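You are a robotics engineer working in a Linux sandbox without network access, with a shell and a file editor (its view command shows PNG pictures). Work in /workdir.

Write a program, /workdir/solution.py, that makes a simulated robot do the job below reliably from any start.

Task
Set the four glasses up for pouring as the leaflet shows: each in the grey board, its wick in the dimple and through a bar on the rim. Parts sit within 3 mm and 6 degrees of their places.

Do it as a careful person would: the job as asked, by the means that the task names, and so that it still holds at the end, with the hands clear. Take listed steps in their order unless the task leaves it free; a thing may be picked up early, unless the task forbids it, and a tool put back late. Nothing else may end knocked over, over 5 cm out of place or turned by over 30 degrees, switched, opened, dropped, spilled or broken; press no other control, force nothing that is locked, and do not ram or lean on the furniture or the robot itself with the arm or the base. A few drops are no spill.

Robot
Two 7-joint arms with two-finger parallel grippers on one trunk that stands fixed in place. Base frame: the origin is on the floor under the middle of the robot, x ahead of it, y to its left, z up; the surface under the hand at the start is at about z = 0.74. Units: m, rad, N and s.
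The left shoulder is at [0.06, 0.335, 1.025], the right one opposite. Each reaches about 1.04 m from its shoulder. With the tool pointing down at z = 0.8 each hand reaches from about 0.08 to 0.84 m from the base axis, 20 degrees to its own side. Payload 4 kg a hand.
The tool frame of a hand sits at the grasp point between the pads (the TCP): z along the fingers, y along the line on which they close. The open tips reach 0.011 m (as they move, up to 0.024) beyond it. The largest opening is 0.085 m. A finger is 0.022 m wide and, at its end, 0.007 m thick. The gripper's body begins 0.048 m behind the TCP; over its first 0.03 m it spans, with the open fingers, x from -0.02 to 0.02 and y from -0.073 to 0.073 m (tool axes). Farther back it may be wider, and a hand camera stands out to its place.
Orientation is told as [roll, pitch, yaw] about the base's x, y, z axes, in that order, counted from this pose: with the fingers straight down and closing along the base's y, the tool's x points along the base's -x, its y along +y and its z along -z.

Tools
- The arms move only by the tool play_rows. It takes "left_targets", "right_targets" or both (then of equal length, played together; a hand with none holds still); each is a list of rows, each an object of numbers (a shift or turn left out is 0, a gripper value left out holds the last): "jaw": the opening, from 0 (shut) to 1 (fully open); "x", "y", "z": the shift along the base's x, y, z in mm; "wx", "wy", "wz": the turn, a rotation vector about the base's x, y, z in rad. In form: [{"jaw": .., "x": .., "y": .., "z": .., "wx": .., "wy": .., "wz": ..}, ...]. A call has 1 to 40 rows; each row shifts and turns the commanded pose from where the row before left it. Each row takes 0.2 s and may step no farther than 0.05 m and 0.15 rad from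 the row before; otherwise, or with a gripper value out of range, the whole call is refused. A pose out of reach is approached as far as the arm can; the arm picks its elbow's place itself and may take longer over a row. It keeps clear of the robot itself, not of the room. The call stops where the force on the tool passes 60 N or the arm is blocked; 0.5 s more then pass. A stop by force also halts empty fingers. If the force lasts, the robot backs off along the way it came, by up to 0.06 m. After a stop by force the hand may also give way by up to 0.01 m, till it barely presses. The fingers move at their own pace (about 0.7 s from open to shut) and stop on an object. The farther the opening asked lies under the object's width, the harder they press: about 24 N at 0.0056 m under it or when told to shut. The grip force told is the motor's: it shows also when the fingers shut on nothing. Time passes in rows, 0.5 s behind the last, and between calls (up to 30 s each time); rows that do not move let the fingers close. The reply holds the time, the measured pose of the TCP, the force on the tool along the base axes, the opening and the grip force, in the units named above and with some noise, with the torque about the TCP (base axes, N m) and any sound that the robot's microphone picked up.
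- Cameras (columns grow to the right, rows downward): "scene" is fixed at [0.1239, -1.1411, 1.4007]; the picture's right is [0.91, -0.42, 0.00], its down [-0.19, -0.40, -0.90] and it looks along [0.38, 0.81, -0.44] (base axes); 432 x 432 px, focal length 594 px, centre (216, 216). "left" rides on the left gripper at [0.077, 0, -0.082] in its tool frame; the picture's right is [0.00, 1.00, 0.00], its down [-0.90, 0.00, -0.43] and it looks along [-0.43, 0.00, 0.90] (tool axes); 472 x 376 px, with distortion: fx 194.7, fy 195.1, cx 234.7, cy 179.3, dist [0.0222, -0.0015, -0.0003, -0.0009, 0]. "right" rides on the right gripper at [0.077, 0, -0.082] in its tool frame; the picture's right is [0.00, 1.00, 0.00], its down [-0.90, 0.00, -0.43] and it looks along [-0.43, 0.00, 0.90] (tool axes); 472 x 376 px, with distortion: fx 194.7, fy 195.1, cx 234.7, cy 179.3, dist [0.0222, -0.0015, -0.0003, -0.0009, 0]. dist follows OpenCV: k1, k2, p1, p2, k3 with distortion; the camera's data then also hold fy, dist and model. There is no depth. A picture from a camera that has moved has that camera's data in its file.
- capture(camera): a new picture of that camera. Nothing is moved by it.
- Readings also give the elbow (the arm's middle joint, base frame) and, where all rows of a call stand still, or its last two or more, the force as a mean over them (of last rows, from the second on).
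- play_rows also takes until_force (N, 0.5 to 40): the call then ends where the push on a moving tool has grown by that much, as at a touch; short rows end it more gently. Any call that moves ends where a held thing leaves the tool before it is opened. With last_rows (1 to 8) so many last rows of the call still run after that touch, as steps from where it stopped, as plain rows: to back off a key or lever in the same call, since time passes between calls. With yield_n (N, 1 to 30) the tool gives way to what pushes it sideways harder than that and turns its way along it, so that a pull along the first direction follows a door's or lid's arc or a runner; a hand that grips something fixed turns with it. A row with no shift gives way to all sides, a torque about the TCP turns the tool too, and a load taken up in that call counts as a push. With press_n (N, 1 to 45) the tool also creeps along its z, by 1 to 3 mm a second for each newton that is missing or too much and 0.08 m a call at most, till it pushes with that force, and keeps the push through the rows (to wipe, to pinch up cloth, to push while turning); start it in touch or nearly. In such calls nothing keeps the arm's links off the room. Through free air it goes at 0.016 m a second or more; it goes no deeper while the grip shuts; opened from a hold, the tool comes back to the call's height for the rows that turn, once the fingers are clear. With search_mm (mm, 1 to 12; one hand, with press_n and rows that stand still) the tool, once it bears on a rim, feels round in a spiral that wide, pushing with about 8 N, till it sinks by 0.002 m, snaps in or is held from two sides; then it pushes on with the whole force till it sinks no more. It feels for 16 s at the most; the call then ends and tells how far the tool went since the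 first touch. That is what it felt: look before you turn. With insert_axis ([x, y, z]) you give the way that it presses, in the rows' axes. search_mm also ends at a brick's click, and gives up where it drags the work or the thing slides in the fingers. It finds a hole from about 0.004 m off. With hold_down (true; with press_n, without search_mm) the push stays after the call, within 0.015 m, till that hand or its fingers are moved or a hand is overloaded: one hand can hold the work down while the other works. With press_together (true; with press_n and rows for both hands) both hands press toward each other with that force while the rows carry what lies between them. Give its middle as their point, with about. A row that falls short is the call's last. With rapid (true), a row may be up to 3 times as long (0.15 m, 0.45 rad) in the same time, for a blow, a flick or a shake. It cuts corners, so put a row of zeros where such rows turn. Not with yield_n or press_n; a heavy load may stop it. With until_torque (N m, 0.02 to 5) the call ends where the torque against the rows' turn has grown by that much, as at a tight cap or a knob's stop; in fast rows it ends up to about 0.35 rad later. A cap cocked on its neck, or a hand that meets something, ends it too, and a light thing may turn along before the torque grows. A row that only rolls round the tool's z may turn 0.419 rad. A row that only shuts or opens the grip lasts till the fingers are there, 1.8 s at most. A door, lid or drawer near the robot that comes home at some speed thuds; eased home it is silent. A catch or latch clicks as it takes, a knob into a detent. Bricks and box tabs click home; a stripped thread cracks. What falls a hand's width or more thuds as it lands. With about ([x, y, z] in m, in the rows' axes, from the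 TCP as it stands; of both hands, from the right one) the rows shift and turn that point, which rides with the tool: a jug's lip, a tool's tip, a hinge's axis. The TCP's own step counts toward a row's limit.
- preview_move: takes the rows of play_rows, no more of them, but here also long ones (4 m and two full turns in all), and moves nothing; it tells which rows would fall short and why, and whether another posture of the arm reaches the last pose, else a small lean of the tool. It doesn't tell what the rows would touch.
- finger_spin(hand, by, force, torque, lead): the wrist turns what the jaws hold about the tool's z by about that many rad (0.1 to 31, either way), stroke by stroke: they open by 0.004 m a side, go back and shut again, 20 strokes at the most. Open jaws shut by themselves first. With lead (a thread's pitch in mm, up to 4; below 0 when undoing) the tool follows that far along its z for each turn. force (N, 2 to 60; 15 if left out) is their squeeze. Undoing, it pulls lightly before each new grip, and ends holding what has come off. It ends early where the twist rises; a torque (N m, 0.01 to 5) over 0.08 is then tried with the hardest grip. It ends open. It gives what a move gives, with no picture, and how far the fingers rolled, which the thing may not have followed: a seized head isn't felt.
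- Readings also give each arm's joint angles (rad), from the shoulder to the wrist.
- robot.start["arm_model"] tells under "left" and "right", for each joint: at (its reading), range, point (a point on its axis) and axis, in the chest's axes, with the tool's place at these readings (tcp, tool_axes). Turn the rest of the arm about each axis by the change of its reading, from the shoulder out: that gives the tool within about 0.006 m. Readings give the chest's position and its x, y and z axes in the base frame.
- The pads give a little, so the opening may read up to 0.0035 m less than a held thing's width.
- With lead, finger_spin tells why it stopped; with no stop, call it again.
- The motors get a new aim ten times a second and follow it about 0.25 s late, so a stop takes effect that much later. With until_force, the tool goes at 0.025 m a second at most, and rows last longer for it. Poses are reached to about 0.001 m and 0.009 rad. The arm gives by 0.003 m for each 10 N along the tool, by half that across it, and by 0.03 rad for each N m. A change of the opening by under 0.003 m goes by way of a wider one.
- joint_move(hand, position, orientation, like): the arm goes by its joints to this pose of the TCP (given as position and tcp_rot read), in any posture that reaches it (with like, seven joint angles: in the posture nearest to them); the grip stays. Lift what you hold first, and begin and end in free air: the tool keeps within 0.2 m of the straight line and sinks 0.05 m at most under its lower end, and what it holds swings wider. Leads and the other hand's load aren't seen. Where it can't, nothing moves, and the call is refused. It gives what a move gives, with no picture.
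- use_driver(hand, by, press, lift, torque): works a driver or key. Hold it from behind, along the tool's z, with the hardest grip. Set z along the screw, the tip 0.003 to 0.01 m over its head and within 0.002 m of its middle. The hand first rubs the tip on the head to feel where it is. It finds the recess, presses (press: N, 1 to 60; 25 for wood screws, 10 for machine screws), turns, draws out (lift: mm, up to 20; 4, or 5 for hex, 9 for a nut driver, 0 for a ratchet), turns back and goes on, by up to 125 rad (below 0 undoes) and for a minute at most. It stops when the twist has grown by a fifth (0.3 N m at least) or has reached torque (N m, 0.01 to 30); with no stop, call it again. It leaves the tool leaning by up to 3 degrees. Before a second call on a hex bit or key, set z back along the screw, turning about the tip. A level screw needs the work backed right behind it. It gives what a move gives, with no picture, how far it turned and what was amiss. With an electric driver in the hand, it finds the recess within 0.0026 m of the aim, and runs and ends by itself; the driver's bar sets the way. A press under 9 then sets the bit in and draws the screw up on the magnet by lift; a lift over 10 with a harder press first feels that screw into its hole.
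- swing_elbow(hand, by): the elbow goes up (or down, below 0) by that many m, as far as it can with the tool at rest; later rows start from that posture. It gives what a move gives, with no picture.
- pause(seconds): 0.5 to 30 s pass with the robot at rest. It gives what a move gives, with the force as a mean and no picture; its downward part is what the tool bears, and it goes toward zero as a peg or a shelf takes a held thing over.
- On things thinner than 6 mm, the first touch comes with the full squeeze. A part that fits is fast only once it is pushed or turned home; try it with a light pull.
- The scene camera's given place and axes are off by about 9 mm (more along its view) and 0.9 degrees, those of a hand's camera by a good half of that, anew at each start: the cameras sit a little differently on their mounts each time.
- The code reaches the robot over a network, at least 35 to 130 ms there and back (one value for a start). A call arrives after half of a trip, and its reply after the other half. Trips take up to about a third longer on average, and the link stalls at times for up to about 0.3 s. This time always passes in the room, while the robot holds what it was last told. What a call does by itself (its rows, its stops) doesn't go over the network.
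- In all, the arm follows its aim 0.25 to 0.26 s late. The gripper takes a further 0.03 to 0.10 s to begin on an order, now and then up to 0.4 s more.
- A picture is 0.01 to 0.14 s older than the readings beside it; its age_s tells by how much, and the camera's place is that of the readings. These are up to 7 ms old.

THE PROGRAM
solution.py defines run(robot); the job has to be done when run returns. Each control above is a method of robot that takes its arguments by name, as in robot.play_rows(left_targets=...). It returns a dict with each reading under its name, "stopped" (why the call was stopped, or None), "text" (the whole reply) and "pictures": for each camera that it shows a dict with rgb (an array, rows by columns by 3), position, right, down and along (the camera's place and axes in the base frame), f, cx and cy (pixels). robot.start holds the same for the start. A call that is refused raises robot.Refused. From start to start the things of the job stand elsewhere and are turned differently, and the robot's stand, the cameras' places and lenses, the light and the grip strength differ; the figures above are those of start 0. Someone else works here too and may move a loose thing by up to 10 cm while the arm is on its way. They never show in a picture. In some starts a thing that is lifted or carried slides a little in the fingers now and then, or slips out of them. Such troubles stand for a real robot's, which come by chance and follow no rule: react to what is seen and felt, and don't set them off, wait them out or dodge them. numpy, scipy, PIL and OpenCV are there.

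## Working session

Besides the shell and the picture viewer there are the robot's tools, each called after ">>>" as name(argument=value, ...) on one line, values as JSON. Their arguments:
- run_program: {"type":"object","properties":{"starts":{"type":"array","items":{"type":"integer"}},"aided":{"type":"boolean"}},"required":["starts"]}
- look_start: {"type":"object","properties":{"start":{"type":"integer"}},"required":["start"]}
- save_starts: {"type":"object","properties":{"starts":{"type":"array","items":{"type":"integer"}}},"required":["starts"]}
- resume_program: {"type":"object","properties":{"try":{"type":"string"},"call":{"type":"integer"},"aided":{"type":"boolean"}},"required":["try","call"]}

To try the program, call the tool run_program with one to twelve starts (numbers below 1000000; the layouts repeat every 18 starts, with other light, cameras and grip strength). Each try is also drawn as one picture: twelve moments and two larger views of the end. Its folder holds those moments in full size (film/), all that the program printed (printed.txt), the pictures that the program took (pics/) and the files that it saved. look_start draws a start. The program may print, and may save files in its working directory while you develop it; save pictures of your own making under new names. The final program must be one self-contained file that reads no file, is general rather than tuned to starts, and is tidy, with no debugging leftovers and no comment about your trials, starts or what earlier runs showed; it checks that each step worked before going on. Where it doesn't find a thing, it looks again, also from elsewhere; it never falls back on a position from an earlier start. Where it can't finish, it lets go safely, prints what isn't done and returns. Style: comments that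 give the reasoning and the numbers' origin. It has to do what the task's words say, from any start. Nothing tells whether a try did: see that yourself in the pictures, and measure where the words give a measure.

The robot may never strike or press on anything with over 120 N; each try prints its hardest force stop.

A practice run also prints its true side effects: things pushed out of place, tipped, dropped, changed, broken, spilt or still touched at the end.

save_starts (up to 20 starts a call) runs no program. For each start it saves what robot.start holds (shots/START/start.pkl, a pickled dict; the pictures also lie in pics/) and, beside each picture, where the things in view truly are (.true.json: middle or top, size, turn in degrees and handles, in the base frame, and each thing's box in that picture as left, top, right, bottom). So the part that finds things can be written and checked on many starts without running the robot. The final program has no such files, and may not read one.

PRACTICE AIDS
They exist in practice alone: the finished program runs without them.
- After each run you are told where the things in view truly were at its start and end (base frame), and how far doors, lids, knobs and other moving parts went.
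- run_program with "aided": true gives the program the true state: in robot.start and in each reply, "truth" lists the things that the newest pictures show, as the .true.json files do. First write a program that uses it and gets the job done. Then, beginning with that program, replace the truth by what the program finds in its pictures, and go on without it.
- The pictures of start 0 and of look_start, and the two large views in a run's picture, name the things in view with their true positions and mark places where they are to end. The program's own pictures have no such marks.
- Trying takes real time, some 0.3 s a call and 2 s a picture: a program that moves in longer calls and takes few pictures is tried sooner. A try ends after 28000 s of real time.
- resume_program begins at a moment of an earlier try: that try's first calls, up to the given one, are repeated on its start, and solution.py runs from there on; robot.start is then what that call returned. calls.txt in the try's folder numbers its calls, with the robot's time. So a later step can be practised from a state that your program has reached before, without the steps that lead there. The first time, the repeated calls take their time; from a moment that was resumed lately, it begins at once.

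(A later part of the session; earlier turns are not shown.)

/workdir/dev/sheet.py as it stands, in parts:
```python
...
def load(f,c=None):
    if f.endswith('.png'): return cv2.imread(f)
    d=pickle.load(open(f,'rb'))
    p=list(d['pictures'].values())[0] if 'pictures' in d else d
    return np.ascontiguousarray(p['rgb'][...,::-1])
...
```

```bash
cd /workdir; ls; ls dev runs; cat dev/core1.py; cat dev/aid2.py
```

```text
dev
dump.py
pics
runs
shots
solution.py
start0
v
dev:
aid1.py
aid2.py
cam0.py
core1.py
lib0.py
lib1.py
sheet.py
t1.py

runs:
002_start13
003_start4
004_start4
005_start1
006_start1
007_start0
007_start11
007_start13
007_start15
007_start16
007_start6
import numpy as np, pickle, cv2, time
from scipy.spatial.transform import Rotation as Ro
DEG=np.pi/180
UP=np.array([0,0,1.])
def att(a): return Ro.from_euler('ZXY',[a[0],a[2],-a[1]]).as_matrix()@np.diag([1.,-1,-1])
def wrap(a,per=2*np.pi): return (a+per/2)%per-per/2
class Arm:
    def __init__(s,robot,side):
        s.r=robot; s.side=side; s.az=np.pi; s.read(robot.start); s.shoulder=np.array([.06,.335 if side=='left' else -.335,1.025])
        s.n=0
    def read(s,o):
        h=s.side; s.o=o
        s.p=np.array(o[h+'_position']); s.R=Ro.from_euler('xyz',o[h+'_tcp_rot']).as_matrix()@np.diag([-1.,1,-1]); s.gap=o[h+'_finger_gap']; s.F=np.array(o[h+'_contact_force'])
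        az,roll,l=Ro.from_matrix(s.R@np.diag([1.,-1,-1])).as_euler('ZXY'); s.az+=wrap(az-s.az); s.a=np.array([s.az,-l,roll])
    def go(s,*way,gap=None,step=0.04,**k):
        p,a=s.p,s.a; rows=[]
        for q,b in way:
            q=np.array(q,float); b=a if b is None else np.array(b,float)
            n=int(max(1,np.ceil(np.linalg.norm(q-p)/step),np.ceil(np.linalg.norm(b-a)/.12)))
            for i in range(n):
                w=Ro.from_matrix(att(a+(b-a)*(i+1)/n)@att(a+(b-a)*i/n).T).as_rotvec()
                rows.append(dict(zip(('x','y','z','wx','wy','wz'),map(float,[*((q-p)*1e3/n),*w]))))
            p,a=q,b
        if gap is not None: rows[0]['jaw']=float(min(1,gap/.085))
        for i in range(0,len(rows),40):
            o=s.r.play_rows(**{s.side+'_targets':rows[i:i+40]},**k)
            if i+40>=len(rows) and not o['stopped']: s.az=a[0]
            else: s.az+=sum(r['wz'] for r in rows[i:i+40])*(0.5 if o['stopped'] else 1)
            s.read(o)
            if o['stopped']: break
        err=s.p-p
        extra=[l for l in o['text'].split('\n') if not l.startswith(('left','right','time','chest'))]
        print(f"  go {s.side} t={o['time']} {s.p} a={np.round(s.a/DEG,1)} err={np.round(err*1e3,1)} F={s.F} gap={s.gap} {o[s.side+'_gripper_force']}",extra)
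        return o['stopped']
    def settle(s,p,a=None,tol=.0004):
        for i in range(4):
            if np.linalg.norm((s.p-p)[:2])<tol: break
            s.go((p,a if i==0 else None))
    def grip(s,gap):
        s.read(s.r.play_rows(**{s.side+'_targets':[dict(jaw=float(min(1,gap/.085)))]}))
        print('  grip',gap,s.gap,s.o[s.side+'_gripper_force'],s.F,s.p)
    def reach(s,p,a): return np.linalg.norm(p-.3095*att(a)[:,2]-s.shoulder)
N=[0]
def cap(arm,tag):
    o={**arm.o,**arm.r.capture(camera=arm.side)}; N[0]+=1
    pickle.dump(o,open(f'p{N[0]:03d}_{tag}.pkl','wb')); return o
def tip(gap): return np.interp(gap,[0,.02,.04,.05,.06,.07,.085],[.024,.0236,.0218,.0203,.0183,.0158,.011])
def boxpts(x0,x1,y0,y1,z0,z1,d=.008):
    g=[np.linspace(a,b,int(np.ceil(abs(b-a)/d))+1) for a,b in ((x0,x1),(y0,y1),(z0,z1))]
    return np.stack(np.meshgrid(*g),-1).reshape(-1,3)
def hand_points(gap):
    t=tip(gap); g=gap/2; P=[boxpts(-.011,.011,g,g+.007,t-.008,t),boxpts(-.011,.011,g,g+.014,t-.04,t-.008)]
    for u in np.linspace(0,1,7):
        z=t-.044-u*.05; y=(g+.033)*(1-u)+.07*u
        P.append(boxpts(-.013-.007*u,.013+.007*u,g*(1-u),y,z,z))
    P=np.vstack(P); P=np.vstack([P,P*[1,-1,1],boxpts(-.02,.02,-.03,.03,-.048,-.048),boxpts(.064,.097,-.014,.014,-.11,-.084,.012),boxpts(-.057,-.03,-.02,.02,-.118,-.083,.015),boxpts(.03,.077,-.047,.047,-.165,-.143,.025)])
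    k=np.linspace(0,2*np.pi,12,endpoint=False)
    return np.vstack([P]+[np.c_[r*np.cos(k),r*np.sin(k),np.full(12,z)] for r,z in ((.038,-.103),(.038,-.16),(.04,-.22),(.06,-.28))])
def dist(P,o):
    d=P[...,:2]-o['c'][:2]
    if o['name']=='leaflet':
        n=np.array([-np.sin(o['yaw']*DEG),np.cos(o['yaw']*DEG)]); t=np.array([n[1],-n[0]])
        return np.maximum(np.maximum(-(d@n+.0965)*.9+(P[...,2]-.74)*.42,abs(d@t)-.21),P[...,2]-1.005)
    if 'glass' in o['name'] or o['name']=='tabbed wick': r=np.linalg.norm(d,axis=-1)-(.025 if 'glass' in o['name'] else .004)
    else:
        c,s=np.cos(o['yaw']*DEG),np.sin(o['yaw']*DEG)
        r=np.maximum(abs(d@[c,s])-o['size'][0]/2,abs(d@[-s,c])-o['size'][1]/2)
    h=P[...,2]-o['foot_top_z'][1]
    return np.where((r>0)&(h>0),np.hypot(r,h),np.maximum(r,h))
def clearance(p,a,gap,obs):
    P=hand_points(gap)@att(a).T+p
    return min(dist(P+UP*h,o).min() for o in obs for h in (0,.03))
W=[]
def upd(o):
    new=[dict(t,c=np.array(t['centre'])) for t in o['truth']]
    for name in set(t['name'] for t in new):
        ns=[t for t in new if t['name']==name]; old=[t for t in W if t['name']==name]
        pairs=sorted((np.linalg.norm(a['c']-b['c']),i,j) for i,a in enumerate(ns) for j,b in enumerate(old)); ui=set();uj=set()
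        full=len(old)>={'amber glass':2,'frosted glass':2,'tabbed wick':4,'wick bar':4}.get(name,1)
        for d,i,j in pairs:
            if i in ui or j in uj or (d>.01 and not full): continue
            ui.add(i);uj.add(j)
            if d>.0025 and not old[j].get('held'): print('MOVED',name,old[j]['c'],ns[i]['c'],ns[i]['tilt'])
            old[j].update(ns[i])
        W.extend(t for i,t in enumerate(ns) if i not in ui)
def see(arm,tag,t=None):
    if t is not None and t.get('held'): t['c']=arm.p+arm.R@t['off']
    upd(cap(arm,tag))
    if t is not None: print('SEE',tag,t['c'],'yaw',t['yaw'],'tilt',t['tilt'],t['foot_top_z'],'in tool',np.round(arm.R.T@(t['c']-arm.p)*1e3,1))
def hold(arm,t): t['held']=True; t['off']=arm.R.T@(t['c']-arm.p)
def camview(arm,cam,a,tag):
    arm.go((np.array(cam)-att(a)@[.077,0,-.082],a)); see(arm,tag)
def tcp_for(point,a,zt,xt=0): return np.array(point)-att(a)@[xt,0,zt]

def others(t): return [o for o in W if o is not t]
def pick(R,t,plan,tag,gap,width,zt):
    for k in range(5):
        if t['tilt']>20: print('TIPPED',t); return None
        p,a=plan(); R.go(([*R.p[:2],max(R.p[2],.9)],None),([*p[:2],.9],a),gap=gap); c=t['c'].copy(); see(R,tag+'high',t)
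        if np.linalg.norm(t['c']-c)>.003: continue
        if tag!='w':
            R.go((p+UP*.04,a)); see(R,tag+'over',t)
            if np.linalg.norm(t['c']-c)>.003: continue
        R.go((p,a),until_force=5); see(R,tag+'at',t)
        if np.linalg.norm(t['c']-c)>.003: continue
        R.grip(0); hold(R,t); R.go((p+UP*.025,None)); see(R,tag+'lift',t)
        if abs(R.gap-width)>.002: print('LOST at lift'); t['held']=False; R.grip(gap); continue
        return a
def lost(R,t,width,where):
    if abs(R.gap-width)<.002: return False
    print('LOST',where,R.p); t['held']=False
    R.go((R.p*[1,1,0]+[0,0,.97],[0,25*DEG,0]),gap=.085); see(R,'lost',t); camview(R,[t['c'][0],t['c'][1],1.0],np.array([0,25,0])*DEG,'lost'); print(t); return True
def run(robot):
    R=Arm(robot,'right'); L=Arm(robot,'left'); upd(robot.start)
    L.go(([.33,.45,1.02],[np.pi,0,0]))
    R.go(([.5,-.2,1.02],[0,25*DEG,0]))
    for x,y in ((.52,-.42),(.52,-.17),(.52,.08),(.72,.03),(.72,-.38)): camview(R,[x,y,1.08],np.array([0,25,0])*DEG,'survey')
    B=[t for t in W if t['name']=='pouring board'][0]; bc=B['c']
    for az,l,dx,dy,z in ((0,25,0,0,.96),(-90,15,0,-.08,1.0),(-45,-10,0,-.14,.98),(0,45,-.04,0,.95),(90,15,0,.04,1.0),(90,-15,0,.0,.97),(135,0,-.04,0,1.0),(0,10,.03,-.02,.95)):
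        a=np.array([az,l,0])*DEG; cam=np.array([bc[0]+dx,bc[1]+dy,z])
        if R.reach(cam-att(a)@[.077,0,-.082],a)<.72: camview(R,cam,a,'cal')
    socks=[bc*[1,1,0]+[0,d,.752] for d in (.12,.04,-.04,-.12)]
    for name,sk in zip(('amber','frosted','frosted','amber'),socks):
      g=max([t for t in W if t['name']==name+' glass' and not t.get('done')],key=lambda t:t['c'][1])
      for attempt in range(3):
        def plan():
            best=None
            for az in range(-90,181,15):
                for l in (15,25,35,45,50):
                    a=np.array([az,l,0])*DEG; p=tcp_for([*g['c'][:2],.786],a,.008)
                    if R.reach(p+UP*.1,a)>.725: continue
                    c=clearance(p,a,.075,others(g)); sc=min(c,.02)*1e3-abs(az)*.02-l*.3
                    if best is None or sc>best[0]: best=(sc,c,p,a)
            print('PLAN',name,g['c'],best); return best[2:]
        a=pick(R,g,plan,'g',.075,.05,.786)
        if a is None: break
        a2=max((np.array([az*DEG,a[1],0]) for az in range(-60,91,15)),key=lambda b:min(.015,clearance(sk+[0,0,.029]-att(b)@g['off'],b,.062,others(g)))-abs(b[0])*.001-(R.reach(sk+[0,0,.16],b)>.72)); q=sk+[0,0,.029]-att(a2)@g['off']
        R.go(([*R.p[:2],.905],None),([*q[:2],.905],a2),(q+UP*.02,a2),step=.03); see(R,'ghover',g)
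        if lost(R,g,.05,'carry'): continue
        hold(R,g); q=sk+[0,0,.029]-att(a2)@g['off']; R.go((q+UP*.016,a2))
        R.go((q-UP*.004,None),until_force=4)
        R.grip(.062); g['held']=False; R.go((R.p+UP*.06,None)); see(R,'gdone',g); break
      g['done']=True
    for sk in socks:
      w=max([t for t in W if t['name']=='tabbed wick' and not t.get('done')],key=lambda t:t['c'][1])
      for attempt in range(3):
        a=np.array([0,15,0])*DEG
        if pick(R,w,lambda:(tcp_for([*w['c'][:2],w['foot_top_z'][1]-.012],a,.012,.002),a),'w',.03,.003,.833) is None: break
        q=sk+[0,0,.0525]-att(a)@w['off']
        R.go(([*R.p[:2],.965],None),([*q[:2],.965],a),(q+UP*.065,a),step=.03); see(R,'whigh2',w)
        if lost(R,w,.003,'carry'): continue
        hold(R,w); q=sk+[0,0,.0525]-att(a)@w['off']
        R.go((q+UP*.008,a)); see(R,'whover',w)
        R.go((q-UP*.006,None),until_force=2,step=.002)
        R.grip(.02); w['held']=False; R.go((R.p+UP*.04,None),gap=.04); see(R,'wdone',w); break
      w['done']=True
    for k,sk in enumerate(socks):
      b=max([t for t in W if t['name']=='wick bar' and not t.get('done')],key=lambda t:t['c'][1])
      for attempt in range(3):
        def plan():
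            best=None
            for az in wrap(b['yaw'],180)+np.array([-180,0,180]):
                if not -100<az<200: continue
                for roll in (0,10,-10,20,-20,30,-30):
                  for l in (15,25):
                    a=np.array([az,l,roll])*DEG; p=tcp_for([*b['c'][:2],.7495+abs(roll)*1e-4],a,.023)
                    if R.reach(p+UP*.1,a)>.725: continue
                    c=clearance(p,a,.035,others(b)); sc=min(c,.02)*1e3-abs(az)*.02-abs(roll)*.5-l*.3
                    if best is None or sc>best[0]: best=(sc,c,p,a)
            print('PLAN bar',b['c'],best); return best[2:]
        a=pick(R,b,plan,'b',.035,.018,.75)
        if a is None: break
        a2=np.array([0,a[1],0]); q=sk+[0,0,.1125]-att(a2)@b['off']
        R.go(([*R.p[:2],max(R.p[2],.9)],None),(q+[0,.028,.015],a2),step=.03); see(R,'bside',b)
        if lost(R,b,.018,'carry'): continue
        hold(R,b); q=sk+[0,0,.1125]-att(a2)@b['off']
        R.go((q,a2))
        R.go((q-UP*.058,None),until_force=2.5,step=.004); see(R,'bdown',b)
        R.grip(.026); b['held']=False; R.go((R.p+UP*.07,None)); see(R,'bdone',b); break
      b['done']=True
    camview(R,[bc[0],bc[1],1.02],np.array([0,25,0])*DEG,'end')
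```

```bash
cd /workdir; cat dev/cam0.py dev/sheet.py; ls runs/007_start0 | head -120; ls runs/006_start1
```

```text
import numpy as np,pickle,cv2
from scipy.spatial.transform import Rotation as Ro
R0=np.diag([-1.,1,-1])
def rot(rpy): return Ro.from_euler('xyz',rpy).as_matrix()@R0
def L(f):
    d=pickle.load(open(f,'rb')); c=list(d['pictures'])[0]; return d,d['pictures'][c]
def K(p): return np.array([[p['f'],0,p['cx']],[0,p.get('fy',p['f']),p['cy']],[0,0,1]]),np.array(p.get('dist',np.zeros(5)),float)
def proj(p,X):
    X=np.asarray(X,float); A=np.array([p['right'],p['down'],p['along']]); q=(X.reshape(-1,3)-p['position'])@A.T
    q[:,2]=np.maximum(q[:,2],1e-3)
    uv,_=cv2.projectPoints(q,np.zeros(3),np.zeros(3),*K(p)); return uv.reshape(X.shape[:-1]+(2,))
def plane(p,O,U,V,us,vs):
    X=np.array(O)+us[None,:,None]*np.array(U)+vs[:,None,None]*np.array(V)
    uv=proj(p,X).astype(np.float32)
    return cv2.remap(np.ascontiguousarray(p['rgb'][...,::-1]),uv[...,0],uv[...,1],cv2.INTER_CUBIC)
def grid(im,us,vs,st):
    for i,u in enumerate(us):
        if abs(u/st-round(u/st))<1e-6: cv2.line(im,(i,0),(i,im.shape[0]),(0,255,0) if abs(u)>1e-9 else (0,0,255),1); cv2.putText(im,f'{u*1e3:.0f}',(i+2,12),0,0.4,(0,0,255),1)
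    for i,u in enumerate(vs):
        if abs(u/st-round(u/st))<1e-6: cv2.line(im,(0,i),(im.shape[1],i),(0,255,0) if abs(u)>1e-9 else (0,0,255),1); cv2.putText(im,f'{u*1e3:.0f}',(2,i-2),0,0.4,(0,0,255),1)
    return im
import sys,pickle,cv2,numpy as np,glob
def load(f,c=None):
    if f.endswith('.png'): return cv2.imread(f)
    d=pickle.load(open(f,'rb'))
    p=list(d['pictures'].values())[0] if 'pictures' in d else d
    return np.ascontiguousarray(p['rgb'][...,::-1])
if __name__=='__main__':
    out,sc,cols=sys.argv[1],float(sys.argv[2]),int(sys.argv[3])
    fs=sys.argv[4:]; crop=None; flip=False
    if fs[0].startswith('crop='): crop=[int(v) for v in fs[0][5:].split(',')]; fs=fs[1:]
    if fs[0]=='flip': flip=True; fs=fs[1:]
    ims=[]
    for f in fs:
        im=load(f)
        if crop: im=im[crop[1]:crop[3],crop[0]:crop[2]]
        if flip: im=im[::-1,::-1]
        im=cv2.resize(im,None,fx=sc,fy=sc,interpolation=cv2.INTER_CUBIC)
        cv2.putText(im,f.split('/')[-1][:-4],(3,14),0,0.5,(0,255,0),1)
        ims.append(im)
    H=max(i.shape[0] for i in ims);W=max(i.shape[1] for i in ims)
    ims=[cv2.copyMakeBorder(i,0,H-i.shape[0],0,W-i.shape[1],0) for i in ims]
    while len(ims)%cols: ims.append(np.zeros_like(ims[0]))
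    cv2.imwrite(out,np.vstack([np.hstack(ims[i:i+cols]) for i in range(0,len(ims),cols)]))
calls.txt
film
film.png
p001_survey.pkl
p002_survey.pkl
p003_survey.pkl
p004_survey.pkl
p005_survey.pkl
p006_cal.pkl
p007_cal.pkl
p008_cal.pkl
p009_cal.pkl
p010_cal.pkl
p011_ghigh.pkl
p012_gover.pkl
p013_gat.pkl
p014_glift.pkl
p015_ghover.pkl
p016_gdone.pkl
p017_ghigh.pkl
p018_gover.pkl
p019_gat.pkl
p020_glift.pkl
p021_ghover.pkl
p022_gdone.pkl
p023_ghigh.pkl
p024_gover.pkl
p025_ghigh.pkl
p026_ghigh.pkl
p027_gover.pkl
p028_gat.pkl
p029_glift.pkl
p030_ghover.pkl
p031_gdone.pkl
p032_ghigh.pkl
p033_gover.pkl
p034_gat.pkl
p035_glift.pkl
p036_ghover.pkl
p037_gdone.pkl
p038_whigh.pkl
p039_wat.pkl
p040_wlift.pkl
p041_whigh2.pkl
p042_whover.pkl
p043_wdone.pkl
p044_whigh.pkl
p045_wat.pkl
p046_wlift.pkl
p047_whigh2.pkl
p048_whover.pkl
p049_wdone.pkl
p050_whigh.pkl
p051_wat.pkl
p052_wlift.pkl
p053_whigh2.pkl
p054_whover.pkl
p055_wdone.pkl
p056_whigh.pkl
p057_wat.pkl
p058_wlift.pkl
p059_whigh2.pkl
p060_whover.pkl
p061_wdone.pkl
p062_bhigh.pkl
p063_bover.pkl
p064_bat.pkl
p065_blift.pkl
p066_bside.pkl
p067_bdown.pkl
p068_bdone.pkl
p069_bhigh.pkl
p070_bover.pkl
p071_bat.pkl
p072_blift.pkl
p073_bside.pkl
p074_bdown.pkl
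p075_bdone.pkl
p076_bhigh.pkl
p077_bover.pkl
p078_bat.pkl
p079_blift.pkl
p080_bside.pkl
p081_bdown.pkl
p082_bdone.pkl
p083_bhigh.pkl
p084_bover.pkl
p085_bat.pkl
p086_blift.pkl
p087_bside.pkl
p088_bdown.pkl
p089_bdone.pkl
p090_end.pkl
pics
printed.txt
solution.py
calls.txt
film
film.png
p001_survey.pkl
p002_survey.pkl
p003_survey.pkl
p004_survey.pkl
p005_cal.pkl
p006_cal.pkl
p007_cal.pkl
p008_cal.pkl
p009_cal.pkl
p010_cal.pkl
p011_cal.pkl
p012_cal.pkl
p013_cal.pkl
p014_cal.pkl
p015_cal.pkl
p016_cal.pkl
p017_ghigh.pkl
p018_gover.pkl
p019_gat.pkl
p020_ggrip.pkl
p021_glift.pkl
p022_ghover.pkl
p023_gdown.pkl
p024_gdone.pkl
p025_ghigh.pkl
p026_gover.pkl
p027_gat.pkl
p028_ggrip.pkl
p029_glift.pkl
p030_ghover.pkl
p031_gdown.pkl
p032_gdone.pkl
p033_ghigh.pkl
p034_gover.pkl
p035_gat.pkl
p036_ggrip.pkl
p037_glift.pkl
p038_ghover.pkl
p039_gdown.pkl
p040_gdone.pkl
p041_ghigh.pkl
p042_gover.pkl
p043_gat.pkl
p044_ggrip.pkl
p045_glift.pkl
p046_ghover.pkl
p047_gdown.pkl
p048_gdone.pkl
p049_wover.pkl
p050_wside.pkl
p051_wat.pkl
p052_wgrip.pkl
p053_wlift.pkl
p054_whigh.pkl
p055_whover.pkl
p056_wdown.pkl
p057_wdone.pkl
p058_wover.pkl
p059_wside.pkl
p060_wat.pkl
p061_wgrip.pkl
p062_wlift.pkl
p063_whigh.pkl
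p064_whover.pkl
p065_wdown.pkl
p066_wdone.pkl
p067_wover.pkl
p068_wside.pkl
p069_wat.pkl
p070_wgrip.pkl
p071_wlift.pkl
p072_whigh.pkl
p073_whover.pkl
p074_wdown.pkl
p075_wdone.pkl
p076_wover.pkl
p077_wside.pkl
p078_wat.pkl
p079_wgrip.pkl
p080_wlift.pkl
p081_whigh.pkl
p082_whover.pkl
p083_wdown.pkl
p084_wdone.pkl
p085_bhigh.pkl
p086_bover.pkl
p087_bgrip.pkl
p088_blift.pkl
p089_under.pkl
p090_under.pkl
p091_under.pkl
p092_bside.pkl
p093_bside.pkl
p094_bhover.pkl
p095_bthread.pkl
p096_bdown.pkl
p097_bdone.pkl
p098_bhigh.pkl
p099_bover.pkl
p100_bgrip.pkl
p101_blift.pkl
p102_bside.pkl
p103_bside.pkl
p104_bhover.pkl
p105_bthread.pkl
p106_bdown.pkl
p107_bdone.pkl
p108_bhigh.pkl
p109_bover.pkl
p110_bgrip.pkl
p111_blift.pkl
p112_bside.pkl
p113_bside.pkl
p114_bhover.pkl
p115_bthread.pkl
p116_bdown.pkl
p117_bdone.pkl
p118_bhigh.pkl
p119_bover.pkl
p120_bgrip.pkl
p121_blift.pkl
p122_bside.pkl
p123_bside.pkl
p124_bhover.pkl
p125_bthread.pkl
p126_bdown.pkl
p127_bdone.pkl
p128_end.pkl
pics
printed.txt
solution.py
```

```bash
cd /workdir; python3 dev/sheet.py v/a.png 1.0 3 runs/007_start0/p00[1-9]*.pkl; python3 - <<'E'
import pickle
d=pickle.load(open('runs/007_start0/p002_survey.pkl','rb'))
for k,v in d.items():
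    if k=='pictures':
        for c,p in v.items(): print(c,{a:b for a,b in p.items() if a!='rgb'})
    elif k=='truth':
        for t in v: print(t)
    elif k!='text': print(k,v)
E
```

```text
stopped None
time 14.7
left_position [0.3303, 0.4492, 1.0196]
left_tcp_rot [0.0, 0.0, 0.0]
left_contact_force [0.1, 0.1, 0.6]
left_wrist_torque [0.0, 0.03, 0.0]
left_finger_gap 0.0852
left_gripper_force 0.0
left_joint angles [-1.676, 0.422, -1.672, 1.915, 0.436, 1.299, 3.011]
left_elbow [0.0299, 0.4954, 1.4111]
right_position [0.485, -0.1695, 0.9696]
right_tcp_rot [0.007, 0.438, -3.14]
right_contact_force [0.4, -0.1, -0.2]
right_wrist_torque [0.0, 0.01, 0.03]
right_finger_gap 0.085
right_gripper_force 0.1
right_joint angles [0.717, 0.197, 0.257, 2.018, 0.286, 0.562, -0.691]
right_elbow [0.1262, -0.2794, 1.4377]
right joints allow a turn about the tool's z of [3.665, -4.538]
chest position [-0.0001, 0.0, 1.0248]
chest axes [[1.0, 0.0, 0.0], [0.0, 1.0, 0.0], [0.0, 0.0, 1.0]]
{'name': 'amber glass', 'centre': [0.575, 0.211, 0.769], 'size': [0.05, 0.049, 0.058], 'yaw': -14.0, 'tilt': 0, 'foot_top_z': [0.74, 0.798]}
{'name': 'tabbed wick', 'centre': [0.577, -0.096, 0.795], 'size': [0.015, 0.015, 0.095], 'yaw': -77.0, 'tilt': 0, 'foot_top_z': [0.748, 0.843]}
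{'name': 'wick bar', 'centre': [0.615, -0.353, 0.747], 'size': [0.068, 0.018, 0.015], 'yaw': -116.0, 'tilt': 0, 'foot_top_z': [0.74, 0.755]}
{'name': 'frosted glass', 'centre': [0.595, -0.002, 0.769], 'size': [0.05, 0.049, 0.058], 'yaw': 153.0, 'tilt': 0, 'foot_top_z': [0.74, 0.798]}
{'name': 'tabbed wick', 'centre': [0.587, -0.137, 0.795], 'size': [0.015, 0.015, 0.095], 'yaw': -77.0, 'tilt': 0, 'foot_top_z': [0.748, 0.843]}
{'name': 'wick bar', 'centre': [0.525, -0.341, 0.747], 'size': [0.068, 0.018, 0.015], 'yaw': 103.0, 'tilt': 0, 'foot_top_z': [0.74, 0.755]}
{'name': 'frosted glass', 'centre': [0.696, 0.104, 0.769], 'size': [0.05, 0.049, 0.058], 'yaw': -132.0, 'tilt': 0, 'foot_top_z': [0.74, 0.798]}
{'name': 'tabbed wick', 'centre': [0.596, -0.178, 0.795], 'size': [0.015, 0.015, 0.095], 'yaw': -77.0, 'tilt': 0, 'foot_top_z': [0.748, 0.843]}
{'name': 'wick bar', 'centre': [0.596, -0.444, 0.747], 'size': [0.068, 0.018, 0.015], 'yaw': 122.0, 'tilt': 0, 'foot_top_z': [0.74, 0.755]}
{'name': 'amber glass', 'centre': [0.842, -0.06, 0.769], 'size': [0.05, 0.049, 0.058], 'yaw': 80.0, 'tilt': 0, 'foot_top_z': [0.74, 0.798]}
{'name': 'tabbed wick', 'centre': [0.605, -0.219, 0.795], 'size': [0.015, 0.015, 0.095], 'yaw': -77.0, 'tilt': 0, 'foot_top_z': [0.748, 0.843]}
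{'name': 'wick bar', 'centre': [0.853, -0.334, 0.747], 'size': [0.068, 0.018, 0.015], 'yaw': 94.0, 'tilt': 0, 'foot_top_z': [0.74, 0.755]}
{'name': 'wick rest', 'centre': [0.591, -0.157, 0.746], 'size': [0.17, 0.04, 0.013], 'yaw': -77.0, 'tilt': 0, 'foot_top_z': [0.74, 0.753]}
{'name': 'pouring board', 'centre': [0.73, -0.12, 0.752], 'size': [0.33, 0.092, 0.025], 'yaw': -90.0, 'tilt': 0, 'foot_top_z': [0.74, 0.765]}
right {'position': array([ 0.52  , -0.1694,  1.0759]), 'right': array([-0.0014, -1.    ,  0.0065]), 'down': array([-1.    ,  0.0014,  0.0074]), 'along': array([-0.0074, -0.0065, -1.    ]), 'f': 194.7, 'cx': 234.7, 'cy': 179.3, 'fy': 195.1, 'dist': array([ 0.0222, -0.0015, -0.0003, -0.0009,  0.    ]), 'model': 'radial', 'age_s': 0.048}
taken 
```

View /workdir/v/a.png

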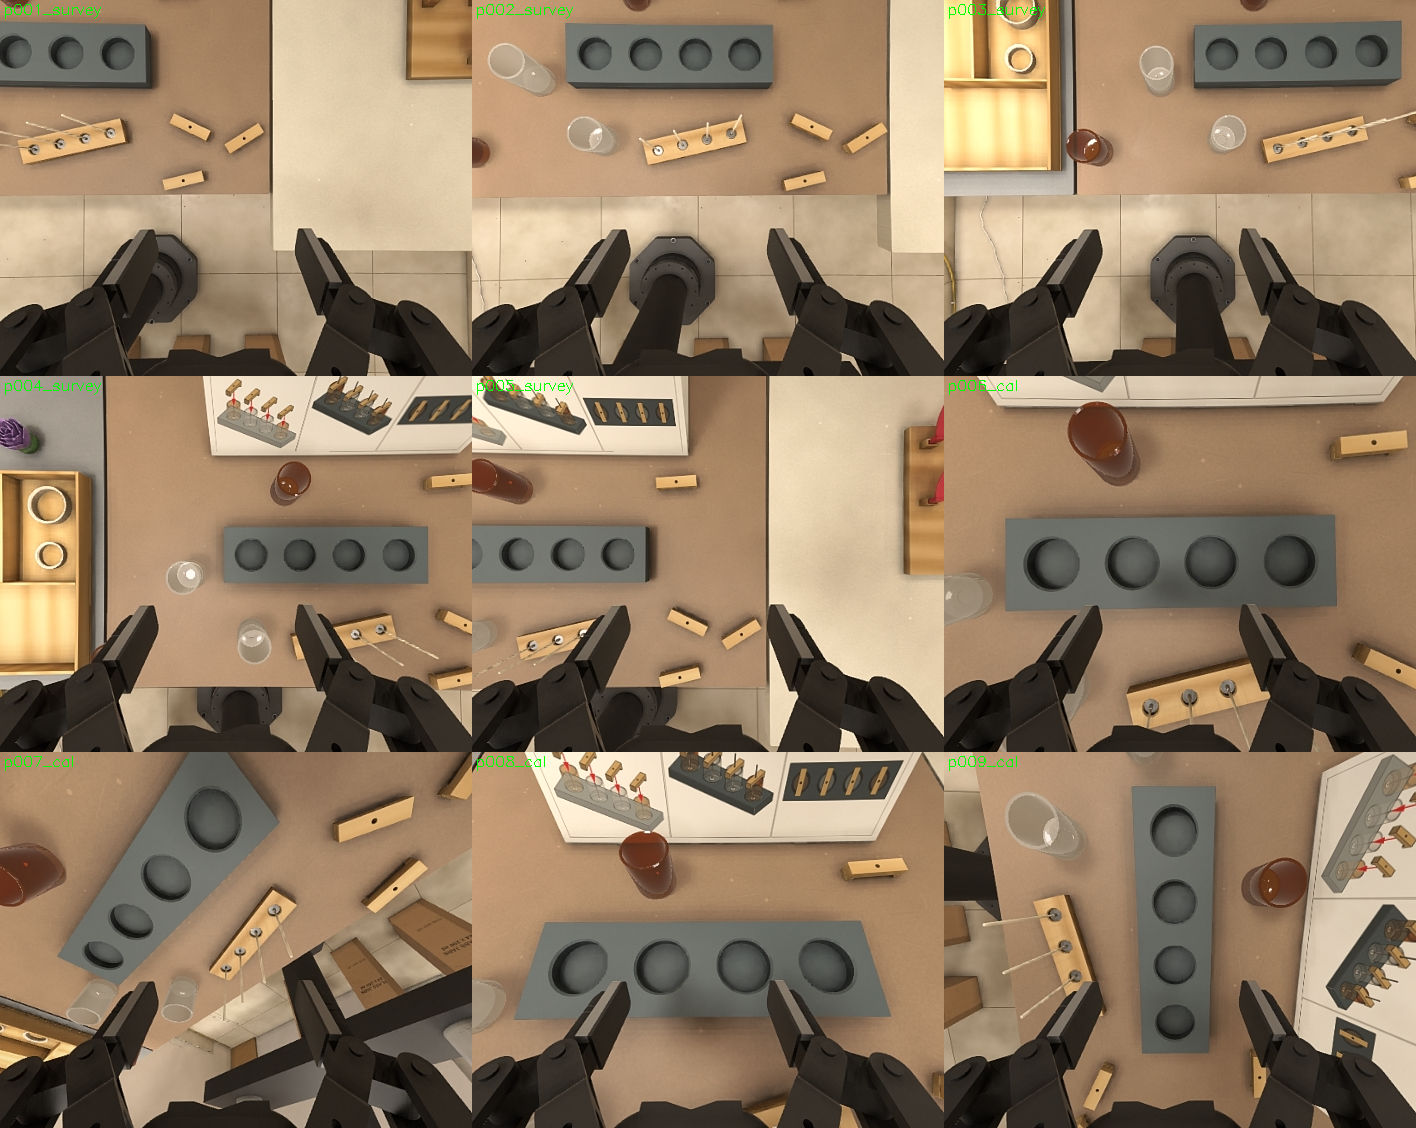

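```bash
cd /workdir; python3 dev/sheet.py v/a.png 0.9 4 crop=0,0,472,260 runs/007_start{6,11,13,15,16}/p00[2345]*.pkl runs/006_start1/p00[1-4]*
```

```text
(no output)
```

View /workdir/v/a.png

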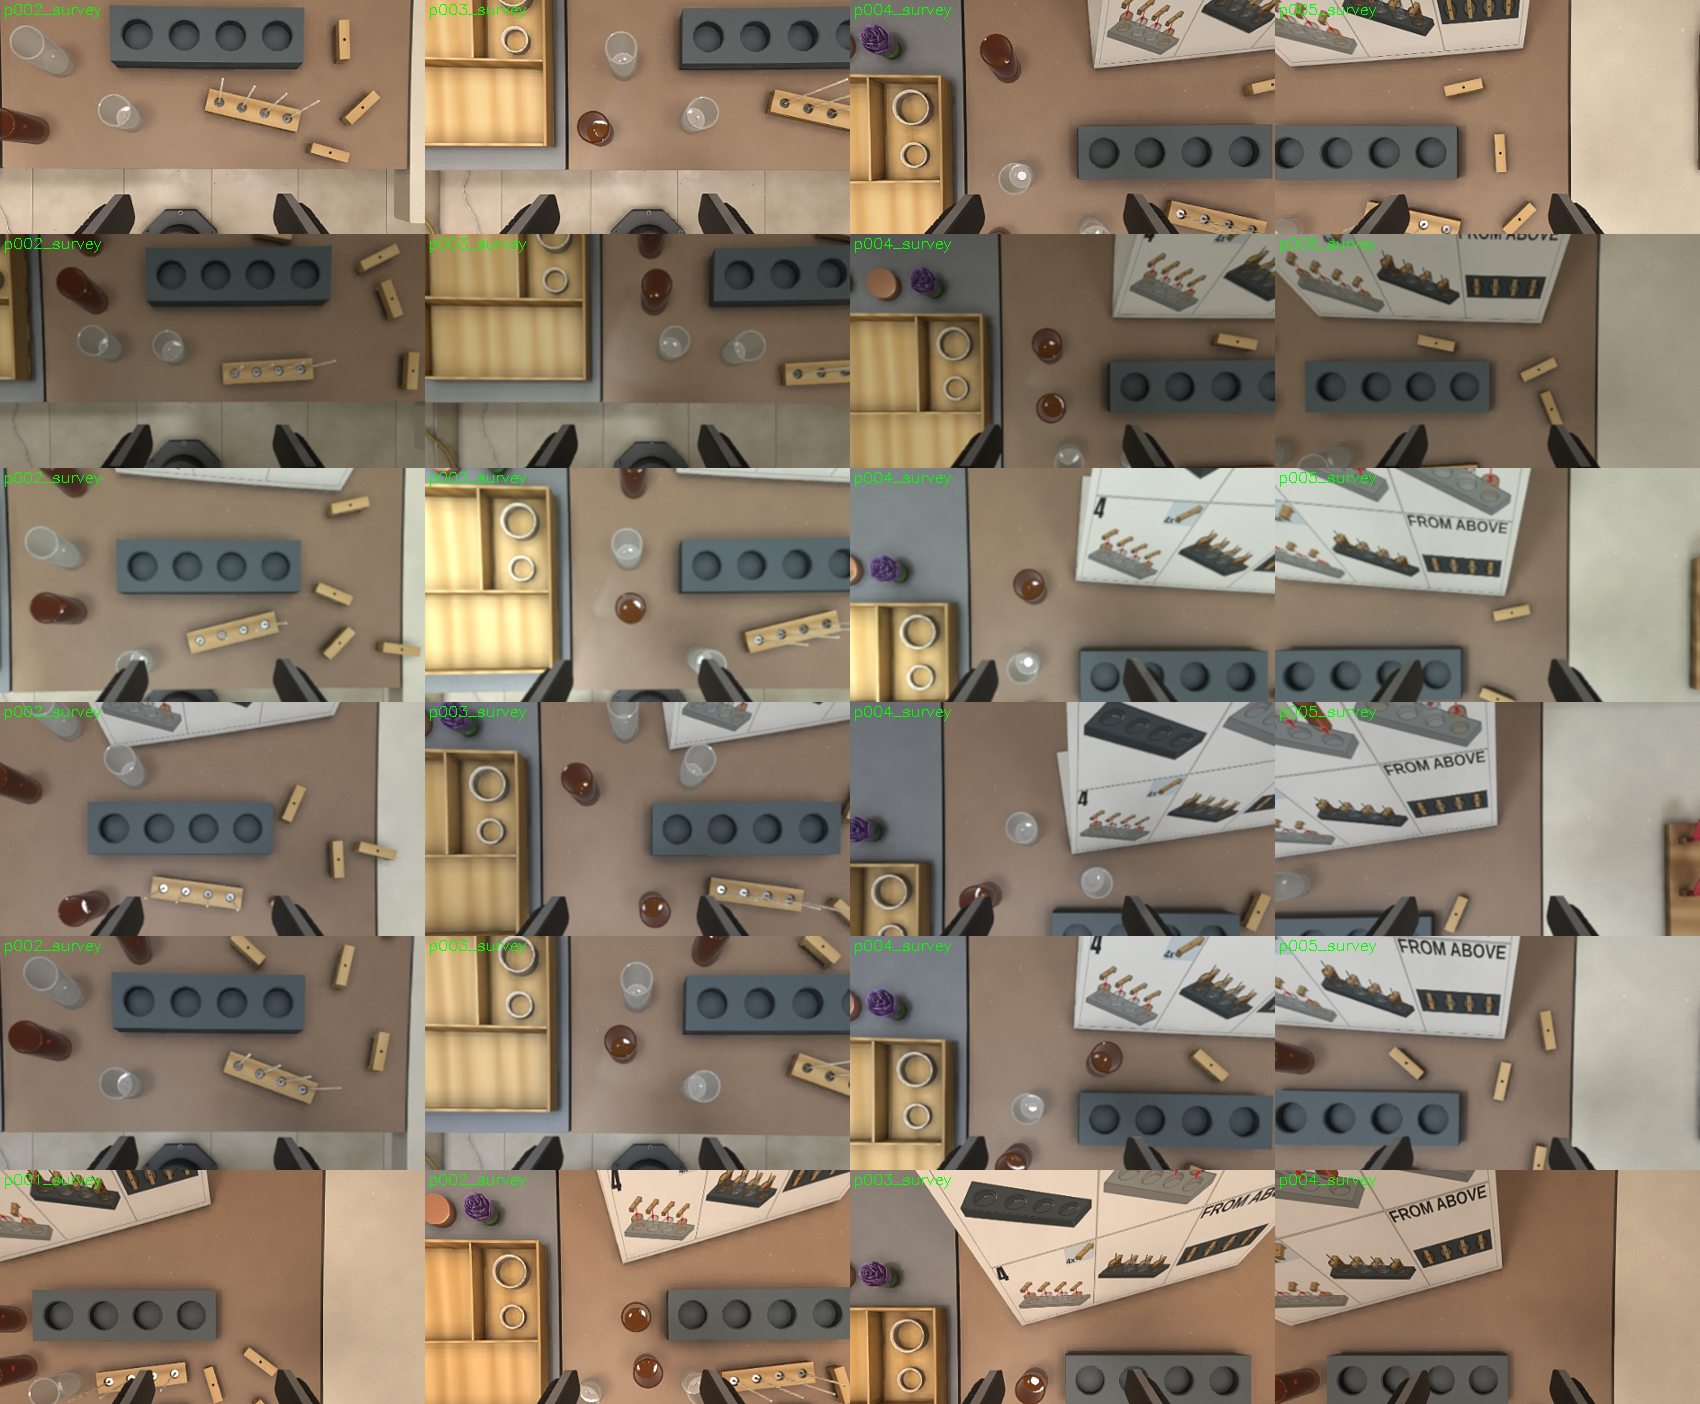

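```bash
cd /workdir; fs=""; for s in 0 11 13 15; do for t in ghigh gover gat glift ghover gdone; do fs="$fs $(ls runs/007_start$s/*_$t.pkl | sed -n 1p)"; done;  for t in ghigh gover gat glift ghover gdone; do fs="$fs $(ls runs/007_start$s/*_$t.pkl | sed -n 3p)"; done; done; python3 dev/sheet.py v/a.png 1.1 6 crop=116,110,356,300 $fs
```

```text
(no output)
```

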